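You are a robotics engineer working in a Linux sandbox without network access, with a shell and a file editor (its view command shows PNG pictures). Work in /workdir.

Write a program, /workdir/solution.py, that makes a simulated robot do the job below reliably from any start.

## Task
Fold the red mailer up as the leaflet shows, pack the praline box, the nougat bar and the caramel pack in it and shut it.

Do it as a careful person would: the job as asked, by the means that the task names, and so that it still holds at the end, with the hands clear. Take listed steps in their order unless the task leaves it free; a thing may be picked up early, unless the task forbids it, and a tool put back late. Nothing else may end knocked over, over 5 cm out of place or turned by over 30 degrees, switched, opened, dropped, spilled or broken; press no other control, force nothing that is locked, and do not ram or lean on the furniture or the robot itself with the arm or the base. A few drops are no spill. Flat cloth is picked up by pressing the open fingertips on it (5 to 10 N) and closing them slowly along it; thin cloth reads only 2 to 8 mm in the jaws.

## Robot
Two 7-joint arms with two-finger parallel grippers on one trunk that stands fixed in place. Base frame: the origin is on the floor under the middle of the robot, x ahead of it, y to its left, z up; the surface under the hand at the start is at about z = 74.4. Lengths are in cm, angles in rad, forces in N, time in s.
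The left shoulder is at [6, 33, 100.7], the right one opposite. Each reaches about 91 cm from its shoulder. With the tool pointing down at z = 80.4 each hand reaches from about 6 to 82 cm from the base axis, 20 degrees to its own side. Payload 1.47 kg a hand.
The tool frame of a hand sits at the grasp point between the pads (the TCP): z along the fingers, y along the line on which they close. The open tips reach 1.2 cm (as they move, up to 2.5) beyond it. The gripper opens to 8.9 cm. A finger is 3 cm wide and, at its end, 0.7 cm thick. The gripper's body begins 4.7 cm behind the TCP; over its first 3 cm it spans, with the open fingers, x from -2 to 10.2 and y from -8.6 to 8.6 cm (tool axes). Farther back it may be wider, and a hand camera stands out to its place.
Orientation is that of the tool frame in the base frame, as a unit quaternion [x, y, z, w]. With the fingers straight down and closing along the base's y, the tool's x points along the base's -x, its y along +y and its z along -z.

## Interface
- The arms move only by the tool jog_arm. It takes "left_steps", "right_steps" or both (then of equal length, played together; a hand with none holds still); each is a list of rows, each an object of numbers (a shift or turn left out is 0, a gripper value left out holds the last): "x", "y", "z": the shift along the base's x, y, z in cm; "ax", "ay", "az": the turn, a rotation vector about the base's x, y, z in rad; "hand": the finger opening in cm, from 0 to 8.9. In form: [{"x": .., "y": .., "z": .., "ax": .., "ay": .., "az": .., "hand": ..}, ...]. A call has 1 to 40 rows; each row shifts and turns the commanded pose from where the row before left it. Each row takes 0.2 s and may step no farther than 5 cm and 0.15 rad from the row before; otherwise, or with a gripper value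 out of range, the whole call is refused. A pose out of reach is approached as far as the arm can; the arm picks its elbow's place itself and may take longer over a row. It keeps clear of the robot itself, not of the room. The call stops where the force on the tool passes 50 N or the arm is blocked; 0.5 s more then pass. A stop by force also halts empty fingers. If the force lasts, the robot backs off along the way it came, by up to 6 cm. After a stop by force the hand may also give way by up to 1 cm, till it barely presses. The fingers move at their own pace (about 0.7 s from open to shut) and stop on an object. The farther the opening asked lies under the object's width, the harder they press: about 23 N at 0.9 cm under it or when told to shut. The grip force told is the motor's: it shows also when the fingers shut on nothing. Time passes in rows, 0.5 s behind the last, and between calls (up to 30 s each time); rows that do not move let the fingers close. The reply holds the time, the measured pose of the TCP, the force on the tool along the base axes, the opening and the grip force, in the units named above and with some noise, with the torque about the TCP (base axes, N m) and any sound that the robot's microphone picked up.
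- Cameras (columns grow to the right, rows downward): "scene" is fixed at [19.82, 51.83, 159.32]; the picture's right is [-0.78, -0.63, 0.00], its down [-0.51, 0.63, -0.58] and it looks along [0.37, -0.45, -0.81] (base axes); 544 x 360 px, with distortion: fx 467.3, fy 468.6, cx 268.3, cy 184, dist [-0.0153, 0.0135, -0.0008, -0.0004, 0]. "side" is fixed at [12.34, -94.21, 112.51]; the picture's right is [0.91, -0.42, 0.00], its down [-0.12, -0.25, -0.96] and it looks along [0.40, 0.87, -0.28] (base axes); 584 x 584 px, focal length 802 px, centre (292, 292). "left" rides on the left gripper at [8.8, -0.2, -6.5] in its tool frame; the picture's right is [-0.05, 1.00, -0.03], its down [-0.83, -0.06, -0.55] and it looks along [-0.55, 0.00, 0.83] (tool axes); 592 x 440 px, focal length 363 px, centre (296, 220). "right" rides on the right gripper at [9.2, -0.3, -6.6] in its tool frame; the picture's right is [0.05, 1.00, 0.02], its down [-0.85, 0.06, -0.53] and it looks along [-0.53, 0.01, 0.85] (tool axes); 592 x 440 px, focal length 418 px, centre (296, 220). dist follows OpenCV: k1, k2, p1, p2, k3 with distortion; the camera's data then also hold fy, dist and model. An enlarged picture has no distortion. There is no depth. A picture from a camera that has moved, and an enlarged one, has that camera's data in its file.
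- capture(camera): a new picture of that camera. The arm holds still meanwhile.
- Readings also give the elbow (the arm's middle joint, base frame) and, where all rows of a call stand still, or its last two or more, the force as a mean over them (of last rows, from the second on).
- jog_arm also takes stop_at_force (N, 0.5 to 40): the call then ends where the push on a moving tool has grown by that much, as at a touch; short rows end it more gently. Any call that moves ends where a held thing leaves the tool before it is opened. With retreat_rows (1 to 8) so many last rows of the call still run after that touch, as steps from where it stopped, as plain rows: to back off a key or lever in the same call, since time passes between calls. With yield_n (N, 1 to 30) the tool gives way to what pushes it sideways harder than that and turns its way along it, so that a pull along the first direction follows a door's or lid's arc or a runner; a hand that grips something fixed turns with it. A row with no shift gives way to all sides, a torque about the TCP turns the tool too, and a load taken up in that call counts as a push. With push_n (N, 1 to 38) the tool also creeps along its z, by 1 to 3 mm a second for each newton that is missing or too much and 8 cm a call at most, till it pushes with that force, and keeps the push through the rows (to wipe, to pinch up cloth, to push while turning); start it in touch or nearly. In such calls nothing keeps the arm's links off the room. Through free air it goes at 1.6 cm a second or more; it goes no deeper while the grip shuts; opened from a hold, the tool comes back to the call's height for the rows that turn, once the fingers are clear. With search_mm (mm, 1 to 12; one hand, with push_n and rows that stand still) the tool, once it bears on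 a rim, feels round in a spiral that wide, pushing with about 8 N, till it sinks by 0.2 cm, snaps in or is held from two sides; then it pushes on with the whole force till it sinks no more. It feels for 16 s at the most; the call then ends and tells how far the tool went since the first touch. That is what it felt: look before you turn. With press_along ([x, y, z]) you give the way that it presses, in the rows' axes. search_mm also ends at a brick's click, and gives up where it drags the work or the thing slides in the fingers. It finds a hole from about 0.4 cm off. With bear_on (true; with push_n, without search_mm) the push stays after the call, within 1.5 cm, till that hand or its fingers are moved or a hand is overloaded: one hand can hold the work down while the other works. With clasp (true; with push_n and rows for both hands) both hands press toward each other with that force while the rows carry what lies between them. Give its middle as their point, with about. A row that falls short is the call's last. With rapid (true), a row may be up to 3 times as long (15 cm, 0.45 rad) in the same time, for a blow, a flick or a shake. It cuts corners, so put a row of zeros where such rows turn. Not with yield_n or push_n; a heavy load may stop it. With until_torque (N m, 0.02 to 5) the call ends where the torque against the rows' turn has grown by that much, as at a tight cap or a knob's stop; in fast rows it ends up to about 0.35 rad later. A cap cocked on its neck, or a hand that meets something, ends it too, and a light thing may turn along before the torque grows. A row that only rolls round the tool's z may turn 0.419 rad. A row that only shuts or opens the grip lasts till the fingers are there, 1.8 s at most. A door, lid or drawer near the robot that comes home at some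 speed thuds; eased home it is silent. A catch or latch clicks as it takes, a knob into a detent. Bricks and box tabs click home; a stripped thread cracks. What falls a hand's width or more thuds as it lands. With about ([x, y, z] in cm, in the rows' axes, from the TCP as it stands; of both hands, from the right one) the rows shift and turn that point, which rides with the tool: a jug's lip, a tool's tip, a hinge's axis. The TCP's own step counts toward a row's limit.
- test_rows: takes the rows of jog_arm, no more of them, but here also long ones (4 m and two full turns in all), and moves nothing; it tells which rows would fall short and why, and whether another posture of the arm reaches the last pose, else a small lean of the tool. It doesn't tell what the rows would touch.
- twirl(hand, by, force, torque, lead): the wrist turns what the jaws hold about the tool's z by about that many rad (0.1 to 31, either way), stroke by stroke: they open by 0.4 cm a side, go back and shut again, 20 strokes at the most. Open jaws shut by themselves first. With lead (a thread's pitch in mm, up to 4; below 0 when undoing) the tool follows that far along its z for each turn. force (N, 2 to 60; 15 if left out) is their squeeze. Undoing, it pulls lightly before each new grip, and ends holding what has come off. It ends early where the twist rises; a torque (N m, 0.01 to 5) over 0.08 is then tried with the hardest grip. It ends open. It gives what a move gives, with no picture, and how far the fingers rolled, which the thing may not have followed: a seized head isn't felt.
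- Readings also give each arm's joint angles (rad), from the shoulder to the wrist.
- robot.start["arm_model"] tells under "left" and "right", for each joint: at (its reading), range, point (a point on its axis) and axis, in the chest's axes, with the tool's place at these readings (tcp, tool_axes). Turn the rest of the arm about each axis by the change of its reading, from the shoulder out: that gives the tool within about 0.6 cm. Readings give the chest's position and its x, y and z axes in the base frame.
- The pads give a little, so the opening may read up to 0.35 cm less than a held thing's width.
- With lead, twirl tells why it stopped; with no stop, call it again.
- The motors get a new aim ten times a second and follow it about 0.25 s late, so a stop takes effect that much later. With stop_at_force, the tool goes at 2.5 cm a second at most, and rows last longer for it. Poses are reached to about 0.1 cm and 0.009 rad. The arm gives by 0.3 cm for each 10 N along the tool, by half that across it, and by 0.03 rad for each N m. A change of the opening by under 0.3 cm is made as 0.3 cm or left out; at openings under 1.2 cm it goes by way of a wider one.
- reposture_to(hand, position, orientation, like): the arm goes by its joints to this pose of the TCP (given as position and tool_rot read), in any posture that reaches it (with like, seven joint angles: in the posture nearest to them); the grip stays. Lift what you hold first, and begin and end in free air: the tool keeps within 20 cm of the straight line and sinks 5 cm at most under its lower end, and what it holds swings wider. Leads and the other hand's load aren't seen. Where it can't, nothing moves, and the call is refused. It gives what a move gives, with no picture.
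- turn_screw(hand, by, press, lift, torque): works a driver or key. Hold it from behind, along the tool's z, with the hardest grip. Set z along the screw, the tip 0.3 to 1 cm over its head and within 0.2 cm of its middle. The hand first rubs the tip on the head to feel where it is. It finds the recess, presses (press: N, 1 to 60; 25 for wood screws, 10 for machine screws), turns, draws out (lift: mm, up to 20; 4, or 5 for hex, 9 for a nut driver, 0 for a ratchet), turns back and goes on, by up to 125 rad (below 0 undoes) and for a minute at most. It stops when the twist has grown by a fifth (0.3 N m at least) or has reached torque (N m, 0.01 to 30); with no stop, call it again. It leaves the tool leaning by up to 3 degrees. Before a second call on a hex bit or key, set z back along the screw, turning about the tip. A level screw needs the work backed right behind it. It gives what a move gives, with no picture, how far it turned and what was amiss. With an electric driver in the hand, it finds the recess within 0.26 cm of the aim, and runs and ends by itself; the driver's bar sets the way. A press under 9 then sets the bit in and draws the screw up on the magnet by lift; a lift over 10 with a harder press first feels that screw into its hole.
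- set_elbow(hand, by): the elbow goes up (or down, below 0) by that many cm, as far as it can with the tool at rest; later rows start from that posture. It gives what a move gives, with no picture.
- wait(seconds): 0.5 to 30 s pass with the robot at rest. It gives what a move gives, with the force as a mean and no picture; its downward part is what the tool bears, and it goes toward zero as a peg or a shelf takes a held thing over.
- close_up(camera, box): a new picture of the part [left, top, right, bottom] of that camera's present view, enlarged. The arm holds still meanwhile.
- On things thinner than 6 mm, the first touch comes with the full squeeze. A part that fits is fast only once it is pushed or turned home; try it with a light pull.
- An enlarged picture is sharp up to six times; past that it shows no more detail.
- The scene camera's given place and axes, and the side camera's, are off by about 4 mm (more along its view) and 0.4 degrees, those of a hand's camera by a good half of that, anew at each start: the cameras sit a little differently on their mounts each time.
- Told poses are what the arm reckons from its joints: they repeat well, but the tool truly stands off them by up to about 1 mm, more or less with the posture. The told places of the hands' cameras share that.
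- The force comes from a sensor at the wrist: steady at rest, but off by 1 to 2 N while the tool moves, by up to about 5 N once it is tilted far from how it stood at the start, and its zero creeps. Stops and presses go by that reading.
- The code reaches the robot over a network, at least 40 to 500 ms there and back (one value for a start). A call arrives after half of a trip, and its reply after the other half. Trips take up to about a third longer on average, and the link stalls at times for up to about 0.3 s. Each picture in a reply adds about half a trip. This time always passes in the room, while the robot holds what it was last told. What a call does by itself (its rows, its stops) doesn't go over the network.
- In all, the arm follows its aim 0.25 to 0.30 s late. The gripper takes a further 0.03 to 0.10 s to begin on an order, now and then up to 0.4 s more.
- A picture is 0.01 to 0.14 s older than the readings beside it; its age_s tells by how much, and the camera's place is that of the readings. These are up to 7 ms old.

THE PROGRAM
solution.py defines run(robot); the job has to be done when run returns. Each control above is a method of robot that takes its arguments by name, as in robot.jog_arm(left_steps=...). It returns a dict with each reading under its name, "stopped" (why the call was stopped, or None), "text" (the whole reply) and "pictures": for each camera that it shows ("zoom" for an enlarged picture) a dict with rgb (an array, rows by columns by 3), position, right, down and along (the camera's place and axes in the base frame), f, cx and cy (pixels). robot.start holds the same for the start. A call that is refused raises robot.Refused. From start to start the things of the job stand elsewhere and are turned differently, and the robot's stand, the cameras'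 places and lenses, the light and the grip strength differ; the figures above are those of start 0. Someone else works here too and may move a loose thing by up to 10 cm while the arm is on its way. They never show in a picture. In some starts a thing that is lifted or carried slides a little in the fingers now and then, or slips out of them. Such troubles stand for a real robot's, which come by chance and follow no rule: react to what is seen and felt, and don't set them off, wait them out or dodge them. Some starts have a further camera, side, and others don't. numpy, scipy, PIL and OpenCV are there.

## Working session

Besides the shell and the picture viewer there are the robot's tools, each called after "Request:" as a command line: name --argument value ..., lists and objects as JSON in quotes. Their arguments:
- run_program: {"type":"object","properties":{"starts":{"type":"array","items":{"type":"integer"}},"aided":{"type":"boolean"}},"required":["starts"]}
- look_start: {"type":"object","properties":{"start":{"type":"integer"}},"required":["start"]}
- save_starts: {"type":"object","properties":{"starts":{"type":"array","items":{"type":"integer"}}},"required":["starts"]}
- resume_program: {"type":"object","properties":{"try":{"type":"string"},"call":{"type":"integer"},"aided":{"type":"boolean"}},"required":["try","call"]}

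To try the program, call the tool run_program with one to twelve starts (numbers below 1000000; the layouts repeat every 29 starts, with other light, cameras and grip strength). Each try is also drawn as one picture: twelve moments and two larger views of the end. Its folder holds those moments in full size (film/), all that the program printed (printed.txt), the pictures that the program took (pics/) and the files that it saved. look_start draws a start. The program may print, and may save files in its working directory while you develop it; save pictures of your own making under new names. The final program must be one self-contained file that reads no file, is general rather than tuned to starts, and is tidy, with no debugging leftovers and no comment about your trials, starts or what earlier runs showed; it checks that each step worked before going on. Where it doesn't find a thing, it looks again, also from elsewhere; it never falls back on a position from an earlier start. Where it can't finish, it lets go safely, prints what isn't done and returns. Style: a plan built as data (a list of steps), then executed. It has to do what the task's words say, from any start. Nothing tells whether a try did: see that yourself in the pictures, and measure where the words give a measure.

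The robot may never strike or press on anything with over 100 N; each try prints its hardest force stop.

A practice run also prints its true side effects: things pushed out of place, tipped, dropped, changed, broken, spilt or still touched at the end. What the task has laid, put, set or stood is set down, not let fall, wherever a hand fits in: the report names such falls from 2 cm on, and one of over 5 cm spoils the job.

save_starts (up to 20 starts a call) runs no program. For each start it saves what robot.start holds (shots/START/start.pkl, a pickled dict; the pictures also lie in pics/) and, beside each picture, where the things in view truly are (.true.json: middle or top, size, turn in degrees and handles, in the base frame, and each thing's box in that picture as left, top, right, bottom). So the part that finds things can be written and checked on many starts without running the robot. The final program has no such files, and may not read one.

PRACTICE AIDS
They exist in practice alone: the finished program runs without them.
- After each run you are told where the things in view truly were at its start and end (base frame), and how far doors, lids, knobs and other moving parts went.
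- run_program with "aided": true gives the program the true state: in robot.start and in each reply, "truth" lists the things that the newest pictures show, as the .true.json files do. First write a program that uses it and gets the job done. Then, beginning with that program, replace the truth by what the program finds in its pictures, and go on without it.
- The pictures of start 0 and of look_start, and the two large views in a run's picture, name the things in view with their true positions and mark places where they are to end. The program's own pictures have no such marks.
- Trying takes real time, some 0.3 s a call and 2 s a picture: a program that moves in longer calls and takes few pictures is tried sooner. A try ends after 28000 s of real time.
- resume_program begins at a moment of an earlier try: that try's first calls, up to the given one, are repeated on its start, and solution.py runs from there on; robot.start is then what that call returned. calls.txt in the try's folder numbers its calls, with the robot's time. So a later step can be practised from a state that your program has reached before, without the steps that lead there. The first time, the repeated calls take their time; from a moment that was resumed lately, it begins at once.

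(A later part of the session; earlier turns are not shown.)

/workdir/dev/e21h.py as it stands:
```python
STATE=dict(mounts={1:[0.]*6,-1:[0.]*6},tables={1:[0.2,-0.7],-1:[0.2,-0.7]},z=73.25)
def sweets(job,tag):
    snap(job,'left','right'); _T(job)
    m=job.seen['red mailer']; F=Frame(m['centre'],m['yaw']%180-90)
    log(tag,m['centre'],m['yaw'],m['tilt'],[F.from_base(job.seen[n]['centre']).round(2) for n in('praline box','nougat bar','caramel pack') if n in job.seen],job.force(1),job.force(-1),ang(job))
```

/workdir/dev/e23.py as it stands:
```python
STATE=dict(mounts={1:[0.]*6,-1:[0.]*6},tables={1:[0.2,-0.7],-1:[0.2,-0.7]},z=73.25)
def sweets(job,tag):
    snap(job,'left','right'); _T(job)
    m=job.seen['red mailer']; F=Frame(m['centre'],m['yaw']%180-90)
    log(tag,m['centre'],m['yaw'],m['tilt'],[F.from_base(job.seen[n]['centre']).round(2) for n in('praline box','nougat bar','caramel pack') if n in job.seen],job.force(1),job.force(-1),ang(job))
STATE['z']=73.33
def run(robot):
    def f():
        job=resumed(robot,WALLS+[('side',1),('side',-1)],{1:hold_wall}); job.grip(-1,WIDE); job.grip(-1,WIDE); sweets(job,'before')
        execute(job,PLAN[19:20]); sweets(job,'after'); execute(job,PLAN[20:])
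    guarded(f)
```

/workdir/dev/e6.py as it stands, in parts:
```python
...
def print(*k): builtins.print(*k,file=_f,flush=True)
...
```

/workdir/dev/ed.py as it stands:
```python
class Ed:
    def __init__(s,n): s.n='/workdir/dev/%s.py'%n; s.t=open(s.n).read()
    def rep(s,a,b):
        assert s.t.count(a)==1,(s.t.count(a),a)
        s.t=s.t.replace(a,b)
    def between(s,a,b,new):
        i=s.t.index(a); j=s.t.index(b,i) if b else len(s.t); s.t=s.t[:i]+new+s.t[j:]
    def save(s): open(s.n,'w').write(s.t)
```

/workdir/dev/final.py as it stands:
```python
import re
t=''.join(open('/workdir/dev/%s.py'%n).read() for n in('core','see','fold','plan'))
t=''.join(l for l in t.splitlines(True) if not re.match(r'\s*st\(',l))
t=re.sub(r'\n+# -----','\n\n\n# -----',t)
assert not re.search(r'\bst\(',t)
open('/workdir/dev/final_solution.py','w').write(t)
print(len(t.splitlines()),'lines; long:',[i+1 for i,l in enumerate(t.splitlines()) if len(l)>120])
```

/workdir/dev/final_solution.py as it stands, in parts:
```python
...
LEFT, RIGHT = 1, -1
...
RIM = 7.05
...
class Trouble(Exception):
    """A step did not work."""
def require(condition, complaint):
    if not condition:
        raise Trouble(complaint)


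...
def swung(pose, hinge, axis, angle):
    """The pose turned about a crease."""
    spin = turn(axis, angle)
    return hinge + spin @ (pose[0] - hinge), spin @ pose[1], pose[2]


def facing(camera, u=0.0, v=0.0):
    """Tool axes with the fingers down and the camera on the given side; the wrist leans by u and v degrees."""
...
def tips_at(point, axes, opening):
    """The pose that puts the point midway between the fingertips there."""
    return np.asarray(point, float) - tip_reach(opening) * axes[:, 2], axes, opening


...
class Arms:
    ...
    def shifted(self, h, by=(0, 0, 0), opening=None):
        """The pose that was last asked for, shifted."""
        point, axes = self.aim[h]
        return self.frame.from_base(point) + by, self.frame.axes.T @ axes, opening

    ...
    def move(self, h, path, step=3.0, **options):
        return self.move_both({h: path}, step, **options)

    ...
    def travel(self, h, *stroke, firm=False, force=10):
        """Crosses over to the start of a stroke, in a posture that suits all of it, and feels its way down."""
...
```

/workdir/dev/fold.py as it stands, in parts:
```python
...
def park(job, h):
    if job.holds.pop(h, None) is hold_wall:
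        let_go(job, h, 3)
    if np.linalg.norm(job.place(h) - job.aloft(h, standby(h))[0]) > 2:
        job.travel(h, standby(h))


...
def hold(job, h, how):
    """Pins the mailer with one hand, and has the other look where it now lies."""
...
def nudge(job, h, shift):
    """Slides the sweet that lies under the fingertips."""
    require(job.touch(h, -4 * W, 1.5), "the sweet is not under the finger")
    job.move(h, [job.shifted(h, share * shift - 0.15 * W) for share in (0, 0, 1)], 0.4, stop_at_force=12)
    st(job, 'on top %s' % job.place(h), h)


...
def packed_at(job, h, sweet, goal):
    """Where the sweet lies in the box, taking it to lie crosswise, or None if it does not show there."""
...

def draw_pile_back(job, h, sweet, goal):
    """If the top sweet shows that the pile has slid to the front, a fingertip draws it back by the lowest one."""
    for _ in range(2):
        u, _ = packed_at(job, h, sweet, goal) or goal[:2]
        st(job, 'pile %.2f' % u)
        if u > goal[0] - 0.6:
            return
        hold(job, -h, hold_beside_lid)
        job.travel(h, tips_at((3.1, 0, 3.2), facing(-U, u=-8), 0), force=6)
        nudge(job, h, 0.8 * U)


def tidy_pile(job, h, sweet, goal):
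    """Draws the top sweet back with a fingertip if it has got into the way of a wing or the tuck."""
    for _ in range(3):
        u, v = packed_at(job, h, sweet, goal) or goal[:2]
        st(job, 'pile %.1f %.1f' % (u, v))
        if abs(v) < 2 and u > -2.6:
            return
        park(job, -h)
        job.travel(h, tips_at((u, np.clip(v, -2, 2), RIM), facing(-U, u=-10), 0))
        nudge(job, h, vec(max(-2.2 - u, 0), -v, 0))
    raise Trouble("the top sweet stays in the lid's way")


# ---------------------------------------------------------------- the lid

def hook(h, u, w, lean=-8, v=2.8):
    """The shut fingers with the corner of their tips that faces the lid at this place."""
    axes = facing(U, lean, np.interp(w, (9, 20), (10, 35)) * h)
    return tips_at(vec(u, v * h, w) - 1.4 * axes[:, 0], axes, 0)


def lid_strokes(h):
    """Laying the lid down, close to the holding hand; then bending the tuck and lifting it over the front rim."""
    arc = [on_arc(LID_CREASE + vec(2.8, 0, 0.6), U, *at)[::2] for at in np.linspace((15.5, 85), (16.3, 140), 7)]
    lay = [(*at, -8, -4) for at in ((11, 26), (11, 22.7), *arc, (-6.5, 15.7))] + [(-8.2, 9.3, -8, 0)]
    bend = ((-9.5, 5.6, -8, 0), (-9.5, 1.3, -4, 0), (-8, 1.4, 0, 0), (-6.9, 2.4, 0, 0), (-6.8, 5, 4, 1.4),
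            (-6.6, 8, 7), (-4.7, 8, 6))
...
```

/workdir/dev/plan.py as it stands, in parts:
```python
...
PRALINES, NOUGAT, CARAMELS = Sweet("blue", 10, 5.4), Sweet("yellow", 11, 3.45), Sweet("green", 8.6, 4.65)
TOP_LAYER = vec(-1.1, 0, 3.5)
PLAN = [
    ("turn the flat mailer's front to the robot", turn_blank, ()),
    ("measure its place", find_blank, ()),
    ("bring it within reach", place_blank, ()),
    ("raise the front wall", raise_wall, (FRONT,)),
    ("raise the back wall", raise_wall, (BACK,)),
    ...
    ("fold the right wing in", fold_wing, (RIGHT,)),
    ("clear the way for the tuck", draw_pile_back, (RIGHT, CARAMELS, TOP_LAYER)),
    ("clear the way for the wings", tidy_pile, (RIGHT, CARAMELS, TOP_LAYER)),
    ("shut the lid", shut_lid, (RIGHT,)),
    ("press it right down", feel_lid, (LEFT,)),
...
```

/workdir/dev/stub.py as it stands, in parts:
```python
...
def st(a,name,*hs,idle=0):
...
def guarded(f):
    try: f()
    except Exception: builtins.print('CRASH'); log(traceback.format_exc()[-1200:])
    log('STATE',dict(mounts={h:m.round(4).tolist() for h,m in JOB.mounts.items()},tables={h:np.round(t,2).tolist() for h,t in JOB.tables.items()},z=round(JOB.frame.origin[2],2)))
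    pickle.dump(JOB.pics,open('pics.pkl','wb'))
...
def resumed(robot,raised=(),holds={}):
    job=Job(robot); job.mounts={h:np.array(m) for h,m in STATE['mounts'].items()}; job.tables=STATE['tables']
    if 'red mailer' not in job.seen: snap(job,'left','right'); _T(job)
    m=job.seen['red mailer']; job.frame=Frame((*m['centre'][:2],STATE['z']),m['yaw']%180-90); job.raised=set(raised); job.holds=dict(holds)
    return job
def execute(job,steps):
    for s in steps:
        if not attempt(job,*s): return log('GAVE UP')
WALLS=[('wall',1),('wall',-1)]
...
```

```bash
cd /workdir && d=$(ls -d runs/*start110 | tail -1); echo $d; cat $d/log.txt | cut -c1-200
```

```text
runs/119_start110
  look right 1.00  [-0.2  0.4  0.2] 0/0 LLW=100
before [41.8, -0.6, 73.5] -73.0 0 [array([ 0.04, -0.22,  0.9 ]), array([-2.03,  0.2 ,  2.5 ]), array([-1.99, -0.02,  4.1 ])] [-0.36  0.53 -0.1 ] [-0.22 -0.04  0.5 ] LLW=100
15 15 [array([ 0.08, -0.21,  1.06]), array([-1.94,  0.15,  2.59]), array([-1.87,  0.01,  4.16])] [-0.07  0.12 -1.7 ] LLW=100
20 20 [array([ 0.24, -0.27,  0.94]), array([-1.89,  0.07,  2.5 ]), array([-1.71, -0.04,  4.06])] [-0.14  0.57 -1.9 ] LLW=100
24 24 [array([ 0.29, -0.2 ,  1.  ]), array([-1.79,  0.17,  2.6 ]), array([-1.66, -0.06,  4.19])] [-0.51  0.05 -1.3 ] LLW=100
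28 28 [array([ 0.3 , -0.23,  1.07]), array([3.95, 0.14, 2.67]), array([3.59, 0.03, 4.17])] [-0.16  0.15 -1.4 ] LLW=100
32 32 [array([ 0.28, -0.23,  1.  ]), array([3.97, 0.14, 2.6 ]), array([3.6 , 0.09, 4.14])] [-0.01  0.32 -2.3 ] LLW=100 RLW=100
36 36 [array([ 0.34, -0.26,  0.99]), array([4.01, 0.14, 2.54]), array([3.62, 0.06, 4.11])] [ 0.11  0.7  -2.2 ] LLW=100
40 40 [array([ 0.2 , -0.23,  0.95]), array([3.94, 0.17, 2.53]), array([3.52, 0.06, 4.12])] [ 0.06  0.19 -3.  ] LLW=100
44 44 [array([ 0.29, -0.16,  0.98]), array([3.97, 0.17, 2.58]), array([3.59, 0.13, 4.16])] [ 0.18  0.26 -2.7 ] LLW=100
after [41.8, -0.6, 73.5] -72.0 0 [array([ 0.35, -0.22,  0.9 ]), array([4.02, 0.06, 2.5 ]), array([3.6 , 0.09, 4.1 ])] [ 0.84  0.37 -1.  ] [-0.32 -0.01  0.5 ] LLW=100
== clear the way for the wings 32 1024
  look right 1.00  [-0.2  0.4  0.2] 1/0 LLW=100
  packed 69  [-0.2  0.4  0.2] 1/0 LLW=100
  pile -1.1 0.0  [-0.2  0.4  0.2] 1/0 LLW=100
== shut the lid 34 1024
  look right 1.00  [-0.2  0.4  0.1] 1/0 LLW=100 RLW=100
  look right 1.00  [-0.2  0.4  0.1] 1/0 LLW=100 RLW=100
  down r F[-0.1  0.6  1.5] w0.00 l F[-1.3  1.1  9.4] w8.15 [-0.1  0.4  0.1] 1/0 L=82 LLW=100 RLW=99 TF=3
  firm r F[0.1 0.4 1.3] w0.00 l F[-3.8 -0.2 28.3] w8.75 [-0.2  0.3  0.1] 0/0 L=82 LLW=100 RLW=99 TF=3
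  bent [ 0.16 10.41  8.15] r F[-2.8 -0.4 -0.3] w0.00 [-0.2  0.3  0.1] 1/0 L=46 LLW=100 RLW=99 TF=112
  horn [-6.02 -3.28  9.41] r F[-5.9 -1.2 15.8] w0.00 [-0.1  0.2  0.1] 1/0 L=54 LLW=100 RLW=99 TF=110
   ! 60 jog_arm ['row 2 (left hand): LEFT'] ['l'] [-0.2, 0.4, 0.2] [-5.1, -2.6, 14.3] [([42.0, -0.7], -72.0)]
  pressed to 50 l F[2.7 1.  2.8] w0.00 r F[-5.8 -0.9 14.4] w0.00 [-0.   0.3  0.1] 1/0 L=54 LLW=100 RLW=99 TF=110
  tilted r F[-3.9 -0.7 14.8] w0.00 l F[ 0.7 -0.2  1.9] w0.00 [-0.   0.3  0.1] 1/0 L=52 LLW=100 RLW=99 TF=112
  pressed to 69 l F[1.5 0.7 2.9] w0.00 r F[-4.  -0.7 14.9] w0.00 [-0.   0.3  0.1] 1/0 L=68 LLW=100 RLW=99 TF=114
  pressed to 86 l F[-0.4  0.2  1.5] w0.00 r F[-0.  -0.1  0.3] w8.61 [0.3 0.3 0.1] 3/0 L=87 LLW=100 RLW=99 TF=93
  home -0.11 l F[-1.2 -0.7  1.9] w0.00 [0.3 0.3 0.1] 3/0 L=92 LLW=100 RLW=99 TF=88
  look left 1.00  [0.1 0.2 0.1] 0/0 L=92 LLW=100 RLW=99
  look right 1.00  [-0.1  0.3  0.1] 0/0 L=92 LLW=100 RLW=99 TF=88
  card 0.00  [-0.1  0.3  0.1] 0/0 L=92 LLW=100 RLW=99 TF=88
== press it right down 80 1129
  look left 1.00  [0.  0.2 0.1] 0/0 L=92 LLW=100 RLW=99 TF=88
  gap -0.07 l F[0.1 0.2 1. ] w0.00 [0.  0.2 0.1] 0/0 L=92 LLW=100 RLW=99 TF=88
STATE {'mounts': {1: [0.0, 0.0, 0.0, 0.0, 0.0, 0.0], -1: [0.0, 0.0, 0.0, 0.0, 0.0, 0.0]}, 'tables': {1: [0.2, -0.7], -1: [0.2, -0.7]}, 'z': np.float64(73.33)}
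```

```bash
cd /workdir && python3 - <<'E'
import sys; sys.path.insert(0,'dev')
from ed import Ed
e=Ed('fold')
e.between("def draw_pile_back","# ---------------------------------------------------------------- the lid",'''def tidy_pile(job, h, sweet, goal):
    """Draws the top sweet back with a fingertip if it has got into the way of a wing."""
    for _ in range(3):
        u, v = packed_at(job, h, sweet, goal) or goal[:2]
        st(job, 'pile %.1f %.1f' % (u, v))
        if abs(v) < 2:
            return
        park(job, -h)
        job.travel(h, tips_at((u, np.clip(v, -2, 2), RIM), facing(-U, u=-10), 0))
        nudge(job, h, -v * V)
    raise Trouble("the top sweet stays in the way of a wing")


def settle_pile(job, h, sweet, goal):
    """If the top sweet shows that the pile has slid toward the tuck's place, the box is tipped till it slides back."""
    angle = 22
    while (packed_at(job, h, sweet, goal) or goal)[0] < goal[0] - 0.6:
        require(angle < 35, "the pile stays in the way of the tuck")
        hold(job, -h, hold_wall)
        arc = [swung(job.shifted(-h), 6.2 * U, V, t) for t in np.linspace(0, angle, 8)]
        job.move(-h, arc + arc[-1:] * 4 + arc[::-1], 0.5, slack=3)
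        st(job, 'tipped %d' % angle, -h)
        angle += 5


''')
e.save()
e=Ed('plan')
e.rep('''    ("clear the way for the tuck", draw_pile_back, (RIGHT, CARAMELS, TOP_LAYER)),
''','')
e.rep('''    ("shut the lid"''','''    ("clear the way for the tuck", settle_pile, (RIGHT, CARAMELS, TOP_LAYER)),
    ("shut the lid"''')
e.save()
E
sed -i "s/PLAN\[19:20\]/PLAN[19:21]/; s/PLAN\[20:\]/PLAN[21:]/" dev/e23.py; dev/mk e23.py; python3 dev/final.py
```

```text
1432 lines; long: []
```

Request:
resume_program --try "110_start110" --call 484 --aided true

```text
start 110: the program ran to its end; ended at 1149 s after 72 calls; force stops 0; side effects: none; picture: runs/120_start110/film.png
truly, at the start (base frame, cm): red mailer middle [40.8, 0.4, 73.4], turned -62.0 degrees; praline box middle [36.6, -23.9, 74.1], turned -132.0 degrees; red mailer inside top [41.2, 0.6, 73.6], turned -62.0 degrees; nougat bar middle [55.0, -35.4, 74.0], turned -171.0 degrees; caramel pack middle [60.4, -23.7, 74.1], turned 43.0 degrees; red mailer back wall middle [49.1, 4.9, 73.4], turned to -0.0 degrees (shut 90.0, open 0.0); red mailer right back ear middle [54.5, -5.4, 73.4], turned to 0.0 degrees (shut 90.0, open 0.0); red mailer lid middle [57.2, 9.2, 73.4], turned to -0.0 degrees (shut 90.0, open 0.0); red mailer right lid wing middle [62.3, -0.2, 73.4], turned to 0.0 degrees (shut 90.0, open 0.0); red mailer left back ear middle [43.4, 15.0, 73.4], turned to 0.0 degrees (shut 90.0, open 0.0); red mailer right outer wall middle [46.9, -10.9, 73.4], turned to -0.0 degrees (shut 90.0, open 0.0); red mailer left lid wing middle [52.0, 18.7, 73.4], turned to 0.0 degrees (shut 90.0, open 0.0); red mailer left outer wall middle [34.7, 11.6, 73.4], turned to -0.0 degrees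 (shut 90.0, open 0.0); red mailer right wall top middle [48.8, -14.2, 73.4], turned to 0.0 degrees (shut 90.0, open 0.0); red mailer front wall middle [32.7, -4.1, 73.4], turned to 0.0 degrees (shut 90.0, open 0.0); red mailer tuck flap middle [64.9, 13.4, 73.4], turned to -0.0 degrees (shut 90.0, open 0.0)
truly, at the end (base frame, cm): caramel pack middle [45.6, 0.4, 77.6], turned 109.0 degrees; red mailer left wall top middle [39.2, 8.0, 80.4], turned to 85.7 degrees (shut 90.0, open 0.0); red mailer right wall top middle [45.2, -9.0, 80.3], turned to 90.7 degrees (shut 90.0, open 0.0); red mailer left outer wall middle [39.1, 8.3, 76.9], turned to 89.6 degrees (shut 90.0, open 0.0); red mailer left lid wing middle [39.7, 6.9, 77.6], turned to 100.0 degrees (shut 90.0, open 0.0); red mailer left inner wall middle [39.3, 7.7, 77.0], turned to 93.7 degrees (shut 90.0, open 0.0); red mailer right outer wall middle [45.3, -9.3, 76.9], turned to 89.6 degrees (shut 90.0, open 0.0); red mailer right lid wing middle [44.9, -7.8, 77.6], turned to 99.4 degrees (shut 90.0, open 0.0); red mailer right inner wall middle [45.1, -8.6, 76.9], turned to 88.7 degrees (shut 90.0, open 0.0); red mailer lid middle [42.2, -0.5, 80.1], turned to 91.5 degrees (shut 90.0, open 0.0); red mailer front wall middle [36.6, -2.5, 76.9], turned to 89.4 degrees (shut 90.0, open 0.0); red mailer tuck flap middle [36.9, -2.4, 76.8], turned to 88.1 degrees (shut 90.0, open 0.0); red mailer back wall middle [47.7, 1.5, 76.9], turned to 90.8 degrees (shut 90.0, open 0.0); gingerbread roof plank middle [31.5, 42.4, 73.7], turned -11.0 degrees; gingerbread roof plank middle [38.7, 45.5, 73.7], turned -1.0 degrees; gingerbread roof plank middle [44.9, 45.6, 73.7], turned 3.0 degrees
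truly, parts that move: red mailer back wall turns from 90 (shut) to 0 (open) degrees: -0 at the start, -0 to 91.1 on the way, 90.8 at the end; red mailer right back ear turns from 90 (shut) to 0 (open) degrees: 0 at the start, 0 to 89.5 on the way, 89.5 at the end; red mailer lid turns from 90 (shut) to 0 (open) degrees: -0 at the start, -4.5 to 91.5 on the way, 91.5 at the end; red mailer right lid wing turns from 90 (shut) to 0 (open) degrees: 0 at the start, 0 to 166.9 on the way, 99.4 at the end; red mailer left back ear turns from 90 (shut) to 0 (open) degrees: 0 at the start, 0 to 91 on the way, 89.5 at the end; red mailer right outer wall turns from 90 (shut) to 0 (open) degrees: -0 at the start, -0 to 89.6 on the way, 89.6 at the end; red mailer left lid wing turns from 90 (shut) to 0 (open) degrees: 0 at the start, 0 to 100.3 on the way, 100 at the end; red mailer left outer wall turns from 90 (shut) to 0 (open) degrees: -0 at the start, -0 to 90.4 on the way, 89.6 at the end
```

```bash
cd /workdir && d=$(ls -d runs/*start110 | tail -1); echo $d; cat $d/log.txt | cut -c1-200; cat dev/e21h.py > dev/e25.py && cat >> dev/e25.py <<'E'
STATE['z']=73.33
def run(robot):
    def f():
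        job=resumed(robot,WALLS+[('side',1),('side',-1)]); sweets(job,'before')
        execute(job,PLAN[-1:])
    guarded(f)
E
dev/mk e25.py
```

```text
runs/120_start110
before [41.8, -0.6, 73.5] -73.0 0 [array([ 0.04, -0.22,  0.9 ]), array([-2.03,  0.2 ,  2.5 ]), array([-1.99, -0.02,  4.1 ])] [-0.14  0.57  0.2 ] [-0.25 -0.13  0.8 ] LLW=100
== clear the way for the wings 4 1008
  look right 1.00  [-0.2  0.4  0.2] 0/0 LLW=100
  packed 975  [-0.2  0.4  0.2] 0/0 LLW=100
  pile -2.0 -0.5  [-0.2  0.4  0.2] 0/0 LLW=100
== clear the way for the tuck 6 1008
  look right 1.00  [-0.2  0.3  0.2] 0/0 LLW=100
  packed 967  [-0.2  0.3  0.2] 0/0 LLW=100
  look right 1.00  [-0.2  0.4  0.2] 0/0 LLW=100
  tipped 22 l F[-0.1  0.8 -1. ] w0.97 [-0.3  0.4  0.2] 0/0 LLW=100
  look right 1.00  [-0.2  0.4  0.2] 1/0 LLW=100 RLW=100
  packed 975  [-0.2  0.3  0.2] 1/0 LLW=100 RLW=100
  look right 1.00  [-0.2  0.3  0.2] 1/0 LLW=100 RLW=100
  tipped 27 l F[ 0.6  0.6 -1. ] w0.97 [-0.1  0.4  0.2] 1/0 LLW=100 RLW=99
  look right 1.00  [-0.2  0.3  0.2] 0/0 LLW=100
  packed 91  [-0.2  0.3  0.2] 0/0 LLW=100
after [41.8, -0.6, 73.5] -73.0 0 [array([ 0.35, -0.21,  0.9 ]), array([ 3.96, -0.06,  2.5 ]), array([ 3.58, -0.26,  4.1 ])] [ 0.58  0.55 -1.  ] [-0.15 -0.16  0.7 ] LLW=100
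== shut the lid 18 1025
  look right 1.00  [-0.2  0.3  0.1] 0/0 LLW=100 RLW=99
  look right 1.00  [-0.2  0.3  0.1] 0/0 LLW=100 RLW=99
  down r F[-0.3  0.5  1.3] w0.00 l F[-0.9  1.1  9.7] w8.07 [-0.2  0.3  0.1] 0/0 L=82 LLW=100 RLW=99 TF=3
  firm r F[0.2 0.3 1.2] w0.00 l F[-4.6  0.2 30.3] w8.56 [-0.2  0.3  0.1] 0/0 L=82 LLW=100 RLW=99 TF=3
  bent [ 0.16 10.38  8.3 ] r F[-2.9  0.1 -0.3] w0.00 [-0.1  0.3  0.1] 0/0 L=46 LLW=100 RLW=99 TF=112
  horn [-6.06 -3.3   9.43] r F[-4.5 -0.3 14.9] w0.00 [-0.1  0.3  0.1] 0/0 L=55 LLW=100 RLW=99 TF=110
   ! 44 jog_arm ['row 3 (left hand): LEFT'] ['l'] [-0.1, 0.8, -0.3] [-5.0, -1.9, 15.0] [([41.9, -0.6], -73.0)]
  pressed to 50 l F[3.1 0.5 1.8] w0.00 r F[-6.  -0.4 15.9] w0.00 [-0.1  0.3  0.1] 0/0 L=55 LLW=100 RLW=99 TF=110
  tilted r F[-3.5 -2.1 14.7] w0.00 l F[ 0.7 -0.6  2.6] w0.00 [-0.1  0.3  0.1] 0/0 L=52 LLW=100 RLW=99 TF=112
  pressed to 69 l F[ 1.5 -0.5  3.3] w0.00 r F[-3.6 -0.5 14.6] w0.00 [-0.1  0.3  0.1] 0/0 L=67 LLW=100 RLW=99 TF=114
  pressed to 86 l F[-0.2  0.3  1.6] w0.00 r F[-0.5  0.1  0.3] w8.61 [0.2 0.3 0.1] 3/0 L=86 LLW=100 RLW=99 TF=93
  home -0.10 l F[ 0.2 -0.7  1.5] w0.00 [0.2 0.3 0.1] 3/0 L=92 LLW=100 RLW=99 TF=88
  look left 1.00  [-0.   0.2  0.1] 1/0 L=92 LLW=100 RLW=99
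  look right 1.00  [-0.1  0.3  0.1] 1/0 L=92 LLW=100 RLW=99 TF=88
  card 0.00  [-0.1  0.3  0.1] 1/0 L=92 LLW=100 RLW=99 TF=88
== press it right down 64 1132
  look left 1.00  [-0.   0.2  0.1] 1/0 L=92 LLW=100 RLW=99 TF=88
  gap -0.07 l F[0.6 0.1 0.6] w0.00 [-0.   0.2  0.1] 1/0 L=92 LLW=100 RLW=99 TF=88
STATE {'mounts': {1: [0.0, 0.0, 0.0, 0.0, 0.0, 0.0], -1: [0.0, 0.0, 0.0, 0.0, 0.0, 0.0]}, 'tables': {1: [0.2, -0.7], -1: [0.2, -0.7]}, 'z': np.float64(73.33)}
```

Request:
resume_program --try "110_start110" --call 534 --aided true

```text
start 110: the program ran to its end; ended at 1169 s after 42 calls; force stops 0; side effects: none; picture: runs/121_start110/film.png
truly, at the start (base frame, cm): red mailer middle [40.8, 0.4, 73.4], turned -62.0 degrees; praline box middle [36.6, -23.9, 74.1], turned -132.0 degrees; red mailer inside top [41.2, 0.6, 73.6], turned -62.0 degrees; nougat bar middle [55.0, -35.4, 74.0], turned -171.0 degrees; caramel pack middle [60.4, -23.7, 74.1], turned 43.0 degrees; red mailer back wall middle [49.1, 4.9, 73.4], turned to -0.0 degrees (shut 90.0, open 0.0); red mailer right back ear middle [54.5, -5.4, 73.4], turned to 0.0 degrees (shut 90.0, open 0.0); red mailer lid middle [57.2, 9.2, 73.4], turned to -0.0 degrees (shut 90.0, open 0.0); red mailer right lid wing middle [62.3, -0.2, 73.4], turned to 0.0 degrees (shut 90.0, open 0.0); red mailer left back ear middle [43.4, 15.0, 73.4], turned to 0.0 degrees (shut 90.0, open 0.0); red mailer right outer wall middle [46.9, -10.9, 73.4], turned to -0.0 degrees (shut 90.0, open 0.0); red mailer left lid wing middle [52.0, 18.7, 73.4], turned to 0.0 degrees (shut 90.0, open 0.0); red mailer left outer wall middle [34.7, 11.6, 73.4], turned to -0.0 degrees (shut 90.0, open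 0.0); red mailer right wall top middle [48.8, -14.2, 73.4], turned to 0.0 degrees (shut 90.0, open 0.0); red mailer front wall middle [32.7, -4.1, 73.4], turned to 0.0 degrees (shut 90.0, open 0.0); red mailer tuck flap middle [64.9, 13.4, 73.4], turned to -0.0 degrees (shut 90.0, open 0.0)
truly, at the end (base frame, cm): red mailer middle [42.0, -0.6, 73.4], turned -72.0 degrees; praline box middle [42.0, -0.8, 74.4], turned -164.0 degrees; red mailer left wall top middle [39.2, 8.0, 80.4], turned to 87.1 degrees (shut 90.0, open 0.0); red mailer right wall top middle [44.9, -9.2, 80.3], turned to 90.8 degrees (shut 90.0, open 0.0); red mailer left lid wing middle [39.5, 6.7, 78.4], turned to 100.0 degrees (shut 90.0, open 0.0); red mailer right lid wing middle [44.4, -8.0, 78.4], turned to 99.5 degrees (shut 90.0, open 0.0); red mailer left outer wall middle [39.1, 8.3, 76.9], turned to 89.6 degrees (shut 90.0, open 0.0); red mailer right outer wall middle [45.0, -9.5, 76.9], turned to 89.6 degrees (shut 90.0, open 0.0); red mailer lid middle [42.2, -0.5, 81.0], turned to 84.2 degrees (shut 90.0, open 0.0); red mailer tuck flap middle [36.8, -2.4, 78.5], turned to 94.5 degrees (shut 90.0, open 0.0); red mailer front wall middle [36.4, -2.5, 76.9], turned to 89.1 degrees (shut 90.0, open 0.0); red mailer back wall middle [47.6, 1.2, 76.9], turned to 89.7 degrees (shut 90.0, open 0.0); gingerbread roof plank middle [31.5, 42.4, 73.7], turned -11.0 degrees; gingerbread roof plank middle [38.7, 45.5, 73.7], turned -1.0 degrees; gingerbread roof plank middle [44.9, 45.6, 73.7], turned 3.0 degrees; gingerbread roof plank middle [51.1, 45.7, 73.7], turned -1.0 degrees
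truly, parts that move: red mailer back wall turns from 90 (shut) to 0 (open) degrees: -0 at the start, -0 to 91.1 on the way, 89.7 at the end; red mailer right back ear turns from 90 (shut) to 0 (open) degrees: 0 at the start, 0 to 89.5 on the way, 89.5 at the end; red mailer lid turns from 90 (shut) to 0 (open) degrees: -0 at the start, -4.5 to 84.3 on the way, 84.2 at the end; red mailer right lid wing turns from 90 (shut) to 0 (open) degrees: 0 at the start, 0 to 166.9 on the way, 99.5 at the end; red mailer left back ear turns from 90 (shut) to 0 (open) degrees: 0 at the start, 0 to 0 on the way, 0 at the end; red mailer right outer wall turns from 90 (shut) to 0 (open) degrees: -0 at the start, -0 to 89.6 on the way, 89.6 at the end; red mailer left lid wing turns from 90 (shut) to 0 (open) degrees: 0 at the start, 0 to 100.3 on the way, 100 at the end; red mailer left outer wall turns from 90 (shut) to 0 (open) degrees: -0 at the start, -0 to 90.4 on the way, 89.6 at the end
Could not press it right down: the tuck does not go right down
Could not press it right down: the tuck does not go right down
Could not press it right down: the tuck does not go right down
Could not press it right down: the tuck does not go right down
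```

```bash
cd /workdir && d=$(ls -d runs/*start110 | tail -1); echo $d; cat $d/log.txt | cut -c1-200; cp dev/final_solution.py solution.py
```

```text
runs/121_start110
before [42.0, -0.6, 73.4] -72.0 0 [array([-0.06, -0.19,  1.  ]), array([-2.15,  0.17,  2.6 ]), array([-1.99,  0.02,  4.2 ])] [-0.07  0.44 -0.2 ] [-0.22 -0.03  0.2 ] L=84 LLW=100 RLW=100 TF=95
== press it right down 2 1112
  look left 0.96  [0.1 0.2 0.1] 0/0 L=84 LLW=100 RLW=100 TF=95
  gap 0.81 l F[-0.1  0.1  1.5] w0.00 [0.1 0.2 0.1] 0/0 L=84 LLW=100 RLW=100 TF=95
  joints [0.405, -0.599, 0.037, 2.358, 0.023, 1.381, 2.307] [0.154, -0.215, 0.093, 2.049, 0.021, 1.307, 1.513] [-1.99 21.99 31.02] [ -2.47 -21.93  30.99]
  TROUBLE the tuck does not go right down l F[0. 0. 0.] w8.61 r F[-0.3 -0.1  0.5] w8.61 [0.1 0.2 0.1] 0/0 L=84 LLW=100 RLW=100 TF=95
== press it right down 12 1126
  look left 0.95  [0.  0.2 0.1] 0/0 L=84 LLW=100 RLW=100 TF=95
  gap 0.82 l F[-0.3  0.2  1.4] w0.00 [0.  0.2 0.1] 0/0 L=84 LLW=100 RLW=100 TF=94
  joints [0.405, -0.599, 0.033, 2.36, 0.024, 1.381, 2.309] [0.154, -0.215, 0.093, 2.049, 0.021, 1.307, 1.513] [-1.98 22.02 31.01] [ -2.51 -21.94  30.99]
  TROUBLE the tuck does not go right down l F[0.4 0.4 0.1] w8.64 r F[-0.3 -0.1  0.7] w8.61 [0.  0.2 0.1] 0/0 L=84 LLW=100 RLW=100 TF=95
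== press it right down 22 1140
  look left 0.96  [0.  0.2 0.1] 0/0 L=84 LLW=100 RLW=100 TF=95
  gap 0.80 l F[ 0.3 -0.1  1.2] w0.00 [0.  0.2 0.1] 0/0 L=84 LLW=100 RLW=100 TF=94
  joints [0.408, -0.599, 0.035, 2.36, 0.017, 1.379, 2.314] [0.154, -0.215, 0.093, 2.049, 0.021, 1.307, 1.513] [-1.98 22.   30.95] [ -2.51 -21.91  30.99]
  TROUBLE the tuck does not go right down l F[-0.2  0.4  0.1] w8.61 r F[-0.4  0.1  0.5] w8.61 [0.  0.2 0.1] 0/0 L=84 LLW=100 RLW=100 TF=94
== press it right down 32 1154
  look left 0.93  [0.1 0.2 0.1] 0/0 L=84 LLW=100 RLW=100 TF=94
  gap 0.83 l F[0.1 0.3 1.2] w0.00 [0.1 0.2 0.1] 0/0 L=84 LLW=100 RLW=100 TF=94
  joints [0.408, -0.597, 0.037, 2.358, 0.019, 1.382, 2.311] [0.154, -0.215, 0.093, 2.049, 0.021, 1.307, 1.513] [-2.   21.97 31.02] [ -2.5  -21.92  30.99]
  TROUBLE the tuck does not go right down l F[ 0.1 -0.1  0.1] w8.61 r F[-0.3 -0.2  0.7] w8.61 [0.1 0.2 0.1] 0/0 L=84 LLW=100 RLW=100 TF=94
GAVE UP
STATE {'mounts': {1: [0.0, 0.0, 0.0, 0.0, 0.0, 0.0], -1: [0.0, 0.0, 0.0, 0.0, 0.0, 0.0]}, 'tables': {1: [0.2, -0.7], -1: [0.2, -0.7]}, 'z': np.float64(73.33)}
```

```bash
cd /workdir && cmp solution.py dev/final_solution.py && wc -l solution.py && python3 -c "import ast;ast.parse(open('solution.py').read());print('ok')" && awk 'length>120' solution.py | wc -l && tail -80 solution.py
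```

```text
1432 solution.py
ok
0
    park(job, h)
    press(69, 86)
    job.touch(-h, -1.3 * W, 7)
    job.wait(10)
    park(job, -h)
    for hand in NAME:
        require(job.look(hand, 0.8), "the tuck is not inside")
    require(not job.sees_card(h, grid((-5, -1), (10.2, 10.8), RIM, 0.2) * (1, -h, 1)), "the lid gapes")


def feel_lid(job, h):
    """Tells by touch whether the lid lies level with the rim."""
    locate(job, h)
    job.travel(h, on_lid(h, 72), on_lid(h, 90))
    job.touch(h, -2.8 * W, 7)
    gap = job.place(h)[2] - on_lid(h, 90)[0][2]
    park(job, h)
    require(gap < 0.3, "the tuck does not go right down")


# ---------------------------------------------------------------- the plan

PRALINES, NOUGAT, CARAMELS = Sweet("blue", 10, 5.4), Sweet("yellow", 11, 3.45), Sweet("green", 8.6, 4.65)
TOP_LAYER = vec(-1.1, 0, 3.5)
PLAN = [
    ("turn the flat mailer's front to the robot", turn_blank, ()),
    ("measure its place", find_blank, ()),
    ("bring it within reach", place_blank, ()),
    ("raise the front wall", raise_wall, (FRONT,)),
    ("raise the back wall", raise_wall, (BACK,)),
    ("fold the right back ear in", fold_ear, (RIGHT, BACK)),
    ("fold the right front ear in", fold_ear, (RIGHT, FRONT)),
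    ("fold the left back ear in", fold_ear, (LEFT, BACK)),
    ("fold the left front ear in", fold_ear, (LEFT, FRONT)),
    ("raise the left side wall", raise_side, (LEFT, hold_base)),
    ("roll the left inner wall in", roll_side, (LEFT, hold_ears)),
    ("raise the right side wall", raise_side, (RIGHT, hold_floor)),
    ("roll the right inner wall in", roll_side, (RIGHT, hold_rim)),
    ("bring the box within reach", place_box, (LEFT,)),
    ("pack the praline box", pack, (PRALINES, -U, vec(0.25, 0, 0.3), (12,))),
    ("pack the nougat bar", pack, (NOUGAT, -V, vec(-1.1, 0, 1.9), (0, 10, -10, 20, -20))),
    ("pack the caramel pack", pack, (CARAMELS, -V, TOP_LAYER, (0, 10, -10, 20, -20))),
    ("fold the left wing in", fold_wing, (LEFT,)),
    ("fold the right wing in", fold_wing, (RIGHT,)),
    ("clear the way for the wings", tidy_pile, (RIGHT, CARAMELS, TOP_LAYER)),
    ("clear the way for the tuck", settle_pile, (RIGHT, CARAMELS, TOP_LAYER)),
    ("shut the lid", shut_lid, (RIGHT,)),
    ("press it right down", feel_lid, (LEFT,)),
]


def stand_back(job):
    """Lets go of whatever is held and takes both hands out of the way."""
    job.carrying, job.holds = False, {}
    for h in sorted(NAME, key=lambda h: -job.place(h)[2]):
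        for action in (release, park):
            try:
                action(job, h)
            except (Trouble, job.robot.Refused) as trouble:
                print(f"The {NAME[h]} hand could not stand back: {trouble}")


def attempt(job, what, step, arguments):
    for _ in range(TRIES):
        try:
            step(job, *arguments)
            return True
        except (Trouble, job.robot.Refused) as trouble:
            print(f"Could not {what}: {trouble}")
            stand_back(job)
    return False


def run(robot):
    job = Job(robot)
    for done, step in enumerate(PLAN):
        if not attempt(job, *step):
            print("Not done:", "; ".join(what for what, _, _ in PLAN[done:]))
            return
    print("The mailer is folded, packed and shut.")
```

Request:
run_program --starts '[52,81,139,192,45,49,50,53,54,55,56,57]'

```text
start 52: the program ran to its end; ended at 1125 s after 553 calls; force stops 0; side effects: none; picture: runs/122_start52/film.png
truly, at the start (base frame, cm): red mailer middle [40.8, 0.4, 73.4], turned -62.0 degrees; praline box middle [36.6, -23.9, 74.1], turned -132.0 degrees; red mailer inside top [41.2, 0.6, 73.6], turned -62.0 degrees; nougat bar middle [55.0, -35.4, 74.0], turned -171.0 degrees; caramel pack middle [60.4, -23.7, 74.1], turned 43.0 degrees; red mailer back wall middle [49.1, 4.9, 73.4], turned to -0.0 degrees (shut 90.0, open 0.0); red mailer right back ear middle [54.5, -5.4, 73.4], turned to 0.0 degrees (shut 90.0, open 0.0); red mailer right outer wall middle [46.9, -10.9, 73.4], turned to -0.0 degrees (shut 90.0, open 0.0); red mailer lid middle [57.2, 9.2, 73.4], turned to -0.0 degrees (shut 90.0, open 0.0); red mailer left back ear middle [43.4, 15.0, 73.4], turned to 0.0 degrees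 (shut 90.0, open 0.0); red mailer front wall middle [32.7, -4.1, 73.4], turned to 0.0 degrees (shut 90.0, open 0.0); red mailer right wall top middle [48.8, -14.2, 73.4], turned to 0.0 degrees (shut 90.0, open 0.0); red mailer left outer wall middle [34.7, 11.6, 73.4], turned to -0.0 degrees (shut 90.0, open 0.0); red mailer right lid wing middle [62.3, -0.2, 73.4], turned to 0.0 degrees (shut 90.0, open 0.0); red mailer right front ear middle [38.3, -14.2, 73.4], turned to -0.0 degrees (shut 90.0, open 0.0); red mailer left lid wing middle [52.0, 18.7, 73.4], turned to 0.0 degrees (shut 90.0, open 0.0)
truly, at the end (base frame, cm): red mailer middle [42.8, 0.0, 73.4], turned -70.0 degrees; praline box middle [43.1, 0.0, 74.4], turned -160.0 degrees; red mailer inside top [43.2, 0.2, 73.6], turned -70.0 degrees; nougat bar middle [41.8, -0.6, 76.0], turned 110.0 degrees; caramel pack middle [41.7, -0.5, 77.6], turned 110.0 degrees; red mailer right wall top middle [46.0, -8.4, 80.4], turned to 88.4 degrees (shut 90.0, open 0.0); red mailer left wall top middle [39.7, 8.5, 80.4], turned to 90.3 degrees (shut 90.0, open 0.0); red mailer left outer wall middle [39.6, 8.8, 76.9], turned to 89.6 degrees (shut 90.0, open 0.0); red mailer right outer wall middle [46.1, -8.7, 76.9], turned to 89.6 degrees (shut 90.0, open 0.0); red mailer right front ear middle [42.9, -9.6, 76.8], turned to 89.5 degrees (shut 90.0, open 0.0); red mailer right lid wing middle [45.7, -7.2, 77.6], turned to 100.7 degrees (shut 90.0, open 0.0); red mailer left lid wing middle [40.3, 7.3, 77.6], turned to 101.4 degrees (shut 90.0, open 0.0); red mailer left front ear middle [36.6, 7.3, 76.8], turned to 89.5 degrees (shut 90.0, open 0.0); red mailer right inner wall middle [45.8, -8.1, 77.0], turned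 to 91.0 degrees (shut 90.0, open 0.0); red mailer left inner wall middle [39.8, 8.1, 77.0], turned to 89.1 degrees (shut 90.0, open 0.0); red mailer left back ear middle [42.7, 9.6, 76.7], turned to 89.5 degrees (shut 90.0, open 0.0)
truly, parts that move: red mailer back wall turns from 90 (shut) to 0 (open) degrees: -0 at the start, -0.1 to 132.3 on the way, 90.8 at the end; red mailer right back ear turns from 90 (shut) to 0 (open) degrees: 0 at the start, -4.1 to 155.2 on the way, 89.5 at the end; red mailer right outer wall turns from 90 (shut) to 0 (open) degrees: -0 at the start, -5.8 to 90.5 on the way, 89.6 at the end; red mailer lid turns from 90 (shut) to 0 (open) degrees: -0 at the start, -9.4 to 91.5 on the way, 91.5 at the end; red mailer left back ear turns from 90 (shut) to 0 (open) degrees: 0 at the start, 0 to 154.5 on the way, 89.5 at the end; red mailer front wall turns from 90 (shut) to 0 (open) degrees: 0 at the start, 0 to 132.6 on the way, 89.4 at the end; red mailer right wall top turns from 90 (shut) to 0 (open) degrees: 0 at the start, -1.6 to 90.5 on the way, 88.4 at the end; red mailer left outer wall turns from 90 (shut) to 0 (open) degrees: -0 at the start, -0 to 90.4 on the way, 89.6 at the end
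The mailer is folded, packed and shut.

start 81: the program ran to its end; ended at 1154 s after 558 calls; force stops 0; side effects: none; picture: runs/122_start81/film.png
truly, at the start (base frame, cm): red mailer middle [40.8, 0.4, 73.4], turned -62.0 degrees; praline box middle [36.6, -23.9, 74.1], turned -132.0 degrees; red mailer inside top [41.2, 0.6, 73.6], turned -62.0 degrees; nougat bar middle [55.0, -35.4, 74.0], turned -171.0 degrees; caramel pack middle [60.4, -23.7, 74.1], turned 43.0 degrees; red mailer back wall middle [49.1, 4.9, 73.4], turned to -0.0 degrees (shut 90.0, open 0.0); red mailer left back ear middle [43.4, 15.0, 73.4], turned to 0.0 degrees (shut 90.0, open 0.0); red mailer lid middle [57.2, 9.2, 73.4], turned to -0.0 degrees (shut 90.0, open 0.0); red mailer right back ear middle [54.5, -5.4, 73.4], turned to 0.0 degrees (shut 90.0, open 0.0); red mailer left outer wall middle [34.7, 11.6, 73.4], turned to -0.0 degrees (shut 90.0, open 0.0); red mailer right outer wall middle [46.9, -10.9, 73.4], turned to -0.0 degrees (shut 90.0, open 0.0); red mailer front wall middle [32.7, -4.1, 73.4], turned to 0.0 degrees (shut 90.0, open 0.0); red mailer left lid wing middle [52.0, 18.7, 73.4], turned to 0.0 degrees (shut 90.0, open 0.0); red mailer right lid wing middle [62.3, -0.2, 73.4], turned to 0.0 degrees (shut 90.0, open 0.0); red mailer left wall top middle [32.9, 15.0, 73.4], turned to 0.0 degrees (shut 90.0, open 0.0); red mailer right wall top middle [48.8, -14.2, 73.4], turned to 0.0 degrees (shut 90.0, open 0.0)
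truly, at the end (base frame, cm): red mailer middle [46.3, -6.1, 73.4], turned -110.0 degrees; praline box middle [46.4, -6.3, 74.4], turned 160.0 degrees; red mailer inside top [46.6, -6.2, 73.6], turned -110.0 degrees; nougat bar middle [45.0, -5.9, 76.0], turned 69.0 degrees; caramel pack middle [45.0, -5.9, 77.6], turned 69.0 degrees; red mailer left wall top middle [49.4, 2.4, 80.4], turned to 89.7 degrees (shut 90.0, open 0.0); red mailer right wall top middle [43.1, -14.5, 80.4], turned to 89.1 degrees (shut 90.0, open 0.0); red mailer left outer wall middle [49.5, 2.7, 76.9], turned to 89.6 degrees (shut 90.0, open 0.0); red mailer right outer wall middle [43.0, -14.8, 76.9], turned to 89.6 degrees (shut 90.0, open 0.0); red mailer left lid wing middle [49.1, 1.1, 77.6], turned to 102.2 degrees (shut 90.0, open 0.0); red mailer right front ear middle [40.1, -13.4, 76.8], turned to 89.5 degrees (shut 90.0, open 0.0); red mailer right lid wing middle [43.7, -13.4, 77.6], turned to 99.7 degrees (shut 90.0, open 0.0); red mailer left front ear middle [46.3, 3.5, 76.8], turned to 89.5 degrees (shut 90.0, open 0.0); red mailer left inner wall middle [49.3, 2.0, 77.0], turned to 89.7 degrees (shut 90.0, open 0.0); red mailer right inner wall middle [43.3, -14.2, 77.0], turned to 90.3 degrees (shut 90.0, open 0.0); red mailer left back ear middle [52.4, 1.3, 76.7], turned to 89.5 degrees (shut 90.0, open 0.0)
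truly, parts that move: red mailer back wall turns from 90 (shut) to 0 (open) degrees: -0 at the start, -0 to 132.2 on the way, 90.7 at the end; red mailer left back ear turns from 90 (shut) to 0 (open) degrees: 0 at the start, 0 to 154.6 on the way, 89.5 at the end; red mailer lid turns from 90 (shut) to 0 (open) degrees: -0 at the start, -10.9 to 91.5 on the way, 91.5 at the end; red mailer right back ear turns from 90 (shut) to 0 (open) degrees: 0 at the start, -4 to 155.3 on the way, 89.5 at the end; red mailer left outer wall turns from 90 (shut) to 0 (open) degrees: -0 at the start, -0 to 90.5 on the way, 89.6 at the end; red mailer right outer wall turns from 90 (shut) to 0 (open) degrees: -0 at the start, -5.2 to 90.5 on the way, 89.6 at the end; red mailer front wall turns from 90 (shut) to 0 (open) degrees: 0 at the start, 0 to 131.8 on the way, 89.7 at the end; red mailer left lid wing turns from 90 (shut) to 0 (open) degrees: 0 at the start, 0 to 171.1 on the way, 102.2 at the end
The mailer is folded, packed and shut.

start 139: the program ran to its end; ended at 1208 s after 543 calls; force stops 0; side effects: none; picture: runs/122_start139/film.png
truly, at the start (base frame, cm): red mailer middle [40.8, 0.4, 73.4], turned -62.0 degrees; praline box middle [36.6, -23.9, 74.1], turned -132.0 degrees; red mailer inside top [41.2, 0.6, 73.6], turned -62.0 degrees; nougat bar middle [55.0, -35.4, 74.0], turned -171.0 degrees; caramel pack middle [60.4, -23.7, 74.1], turned 43.0 degrees; red mailer back wall middle [49.1, 4.9, 73.4], turned to -0.0 degrees (shut 90.0, open 0.0); red mailer left back ear middle [43.4, 15.0, 73.4], turned to 0.0 degrees (shut 90.0, open 0.0); red mailer lid middle [57.2, 9.2, 73.4], turned to -0.0 degrees (shut 90.0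, open 0.0); red mailer right back ear middle [54.5, -5.4, 73.4], turned to 0.0 degrees (shut 90.0, open 0.0); red mailer left outer wall middle [34.7, 11.6, 73.4], turned to -0.0 degrees (shut 90.0, open 0.0); red mailer right outer wall middle [46.9, -10.9, 73.4], turned to -0.0 degrees (shut 90.0, open 0.0); red mailer left lid wing middle [52.0, 18.7, 73.4], turned to 0.0 degrees (shut 90.0, open 0.0); red mailer front wall middle [32.7, -4.1, 73.4], turned to 0.0 degrees (shut 90.0, open 0.0); red mailer right lid wing middle [62.3, -0.2, 73.4], turned to 0.0 degrees (shut 90.0, open 0.0); red mailer left wall top middle [32.9, 15.0, 73.4], turned to 0.0 degrees (shut 90.0, open 0.0); red mailer right wall top middle [48.8, -14.2, 73.4], turned to 0.0 degrees (shut 90.0, open 0.0)
truly, at the end (base frame, cm): red mailer middle [42.5, -0.4, 73.4], turned -68.0 degrees; praline box middle [42.6, -0.3, 74.4], turned -158.0 degrees; red mailer inside top [42.9, -0.3, 73.6], turned -68.0 degrees; nougat bar middle [41.5, -0.9, 76.0], turned 112.0 degrees; caramel pack middle [41.3, -0.8, 77.6], turned 112.0 degrees; red mailer right wall top middle [45.9, -8.8, 80.3], turned to 90.5 degrees (shut 90.0, open 0.0); red mailer left wall top middle [39.1, 7.9, 80.4], turned to 90.0 degrees (shut 90.0, open 0.0); red mailer right outer wall middle [46.0, -9.1, 76.9], turned to 89.6 degrees (shut 90.0, open 0.0); red mailer right front ear middle [42.9, -10.0, 76.8], turned to 89.5 degrees (shut 90.0, open 0.0); red mailer right lid wing middle [45.5, -7.4, 77.6], turned to 102.0 degrees (shut 90.0, open 0.0); red mailer left outer wall middle [39.0, 8.3, 76.9], turned to 89.6 degrees (shut 90.0, open 0.0); red mailer right inner wall middle [45.8, -8.4, 76.9], turned to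 88.9 degrees (shut 90.0, open 0.0); red mailer left lid wing middle [39.7, 6.8, 77.6], turned to 100.8 degrees (shut 90.0, open 0.0); red mailer left front ear middle [36.1, 6.7, 76.8], turned to 89.5 degrees (shut 90.0, open 0.0); red mailer left inner wall middle [39.2, 7.6, 77.0], turned to 89.4 degrees (shut 90.0, open 0.0); red mailer right back ear middle [48.9, -7.5, 76.7], turned to 89.5 degrees (shut 90.0, open 0.0)
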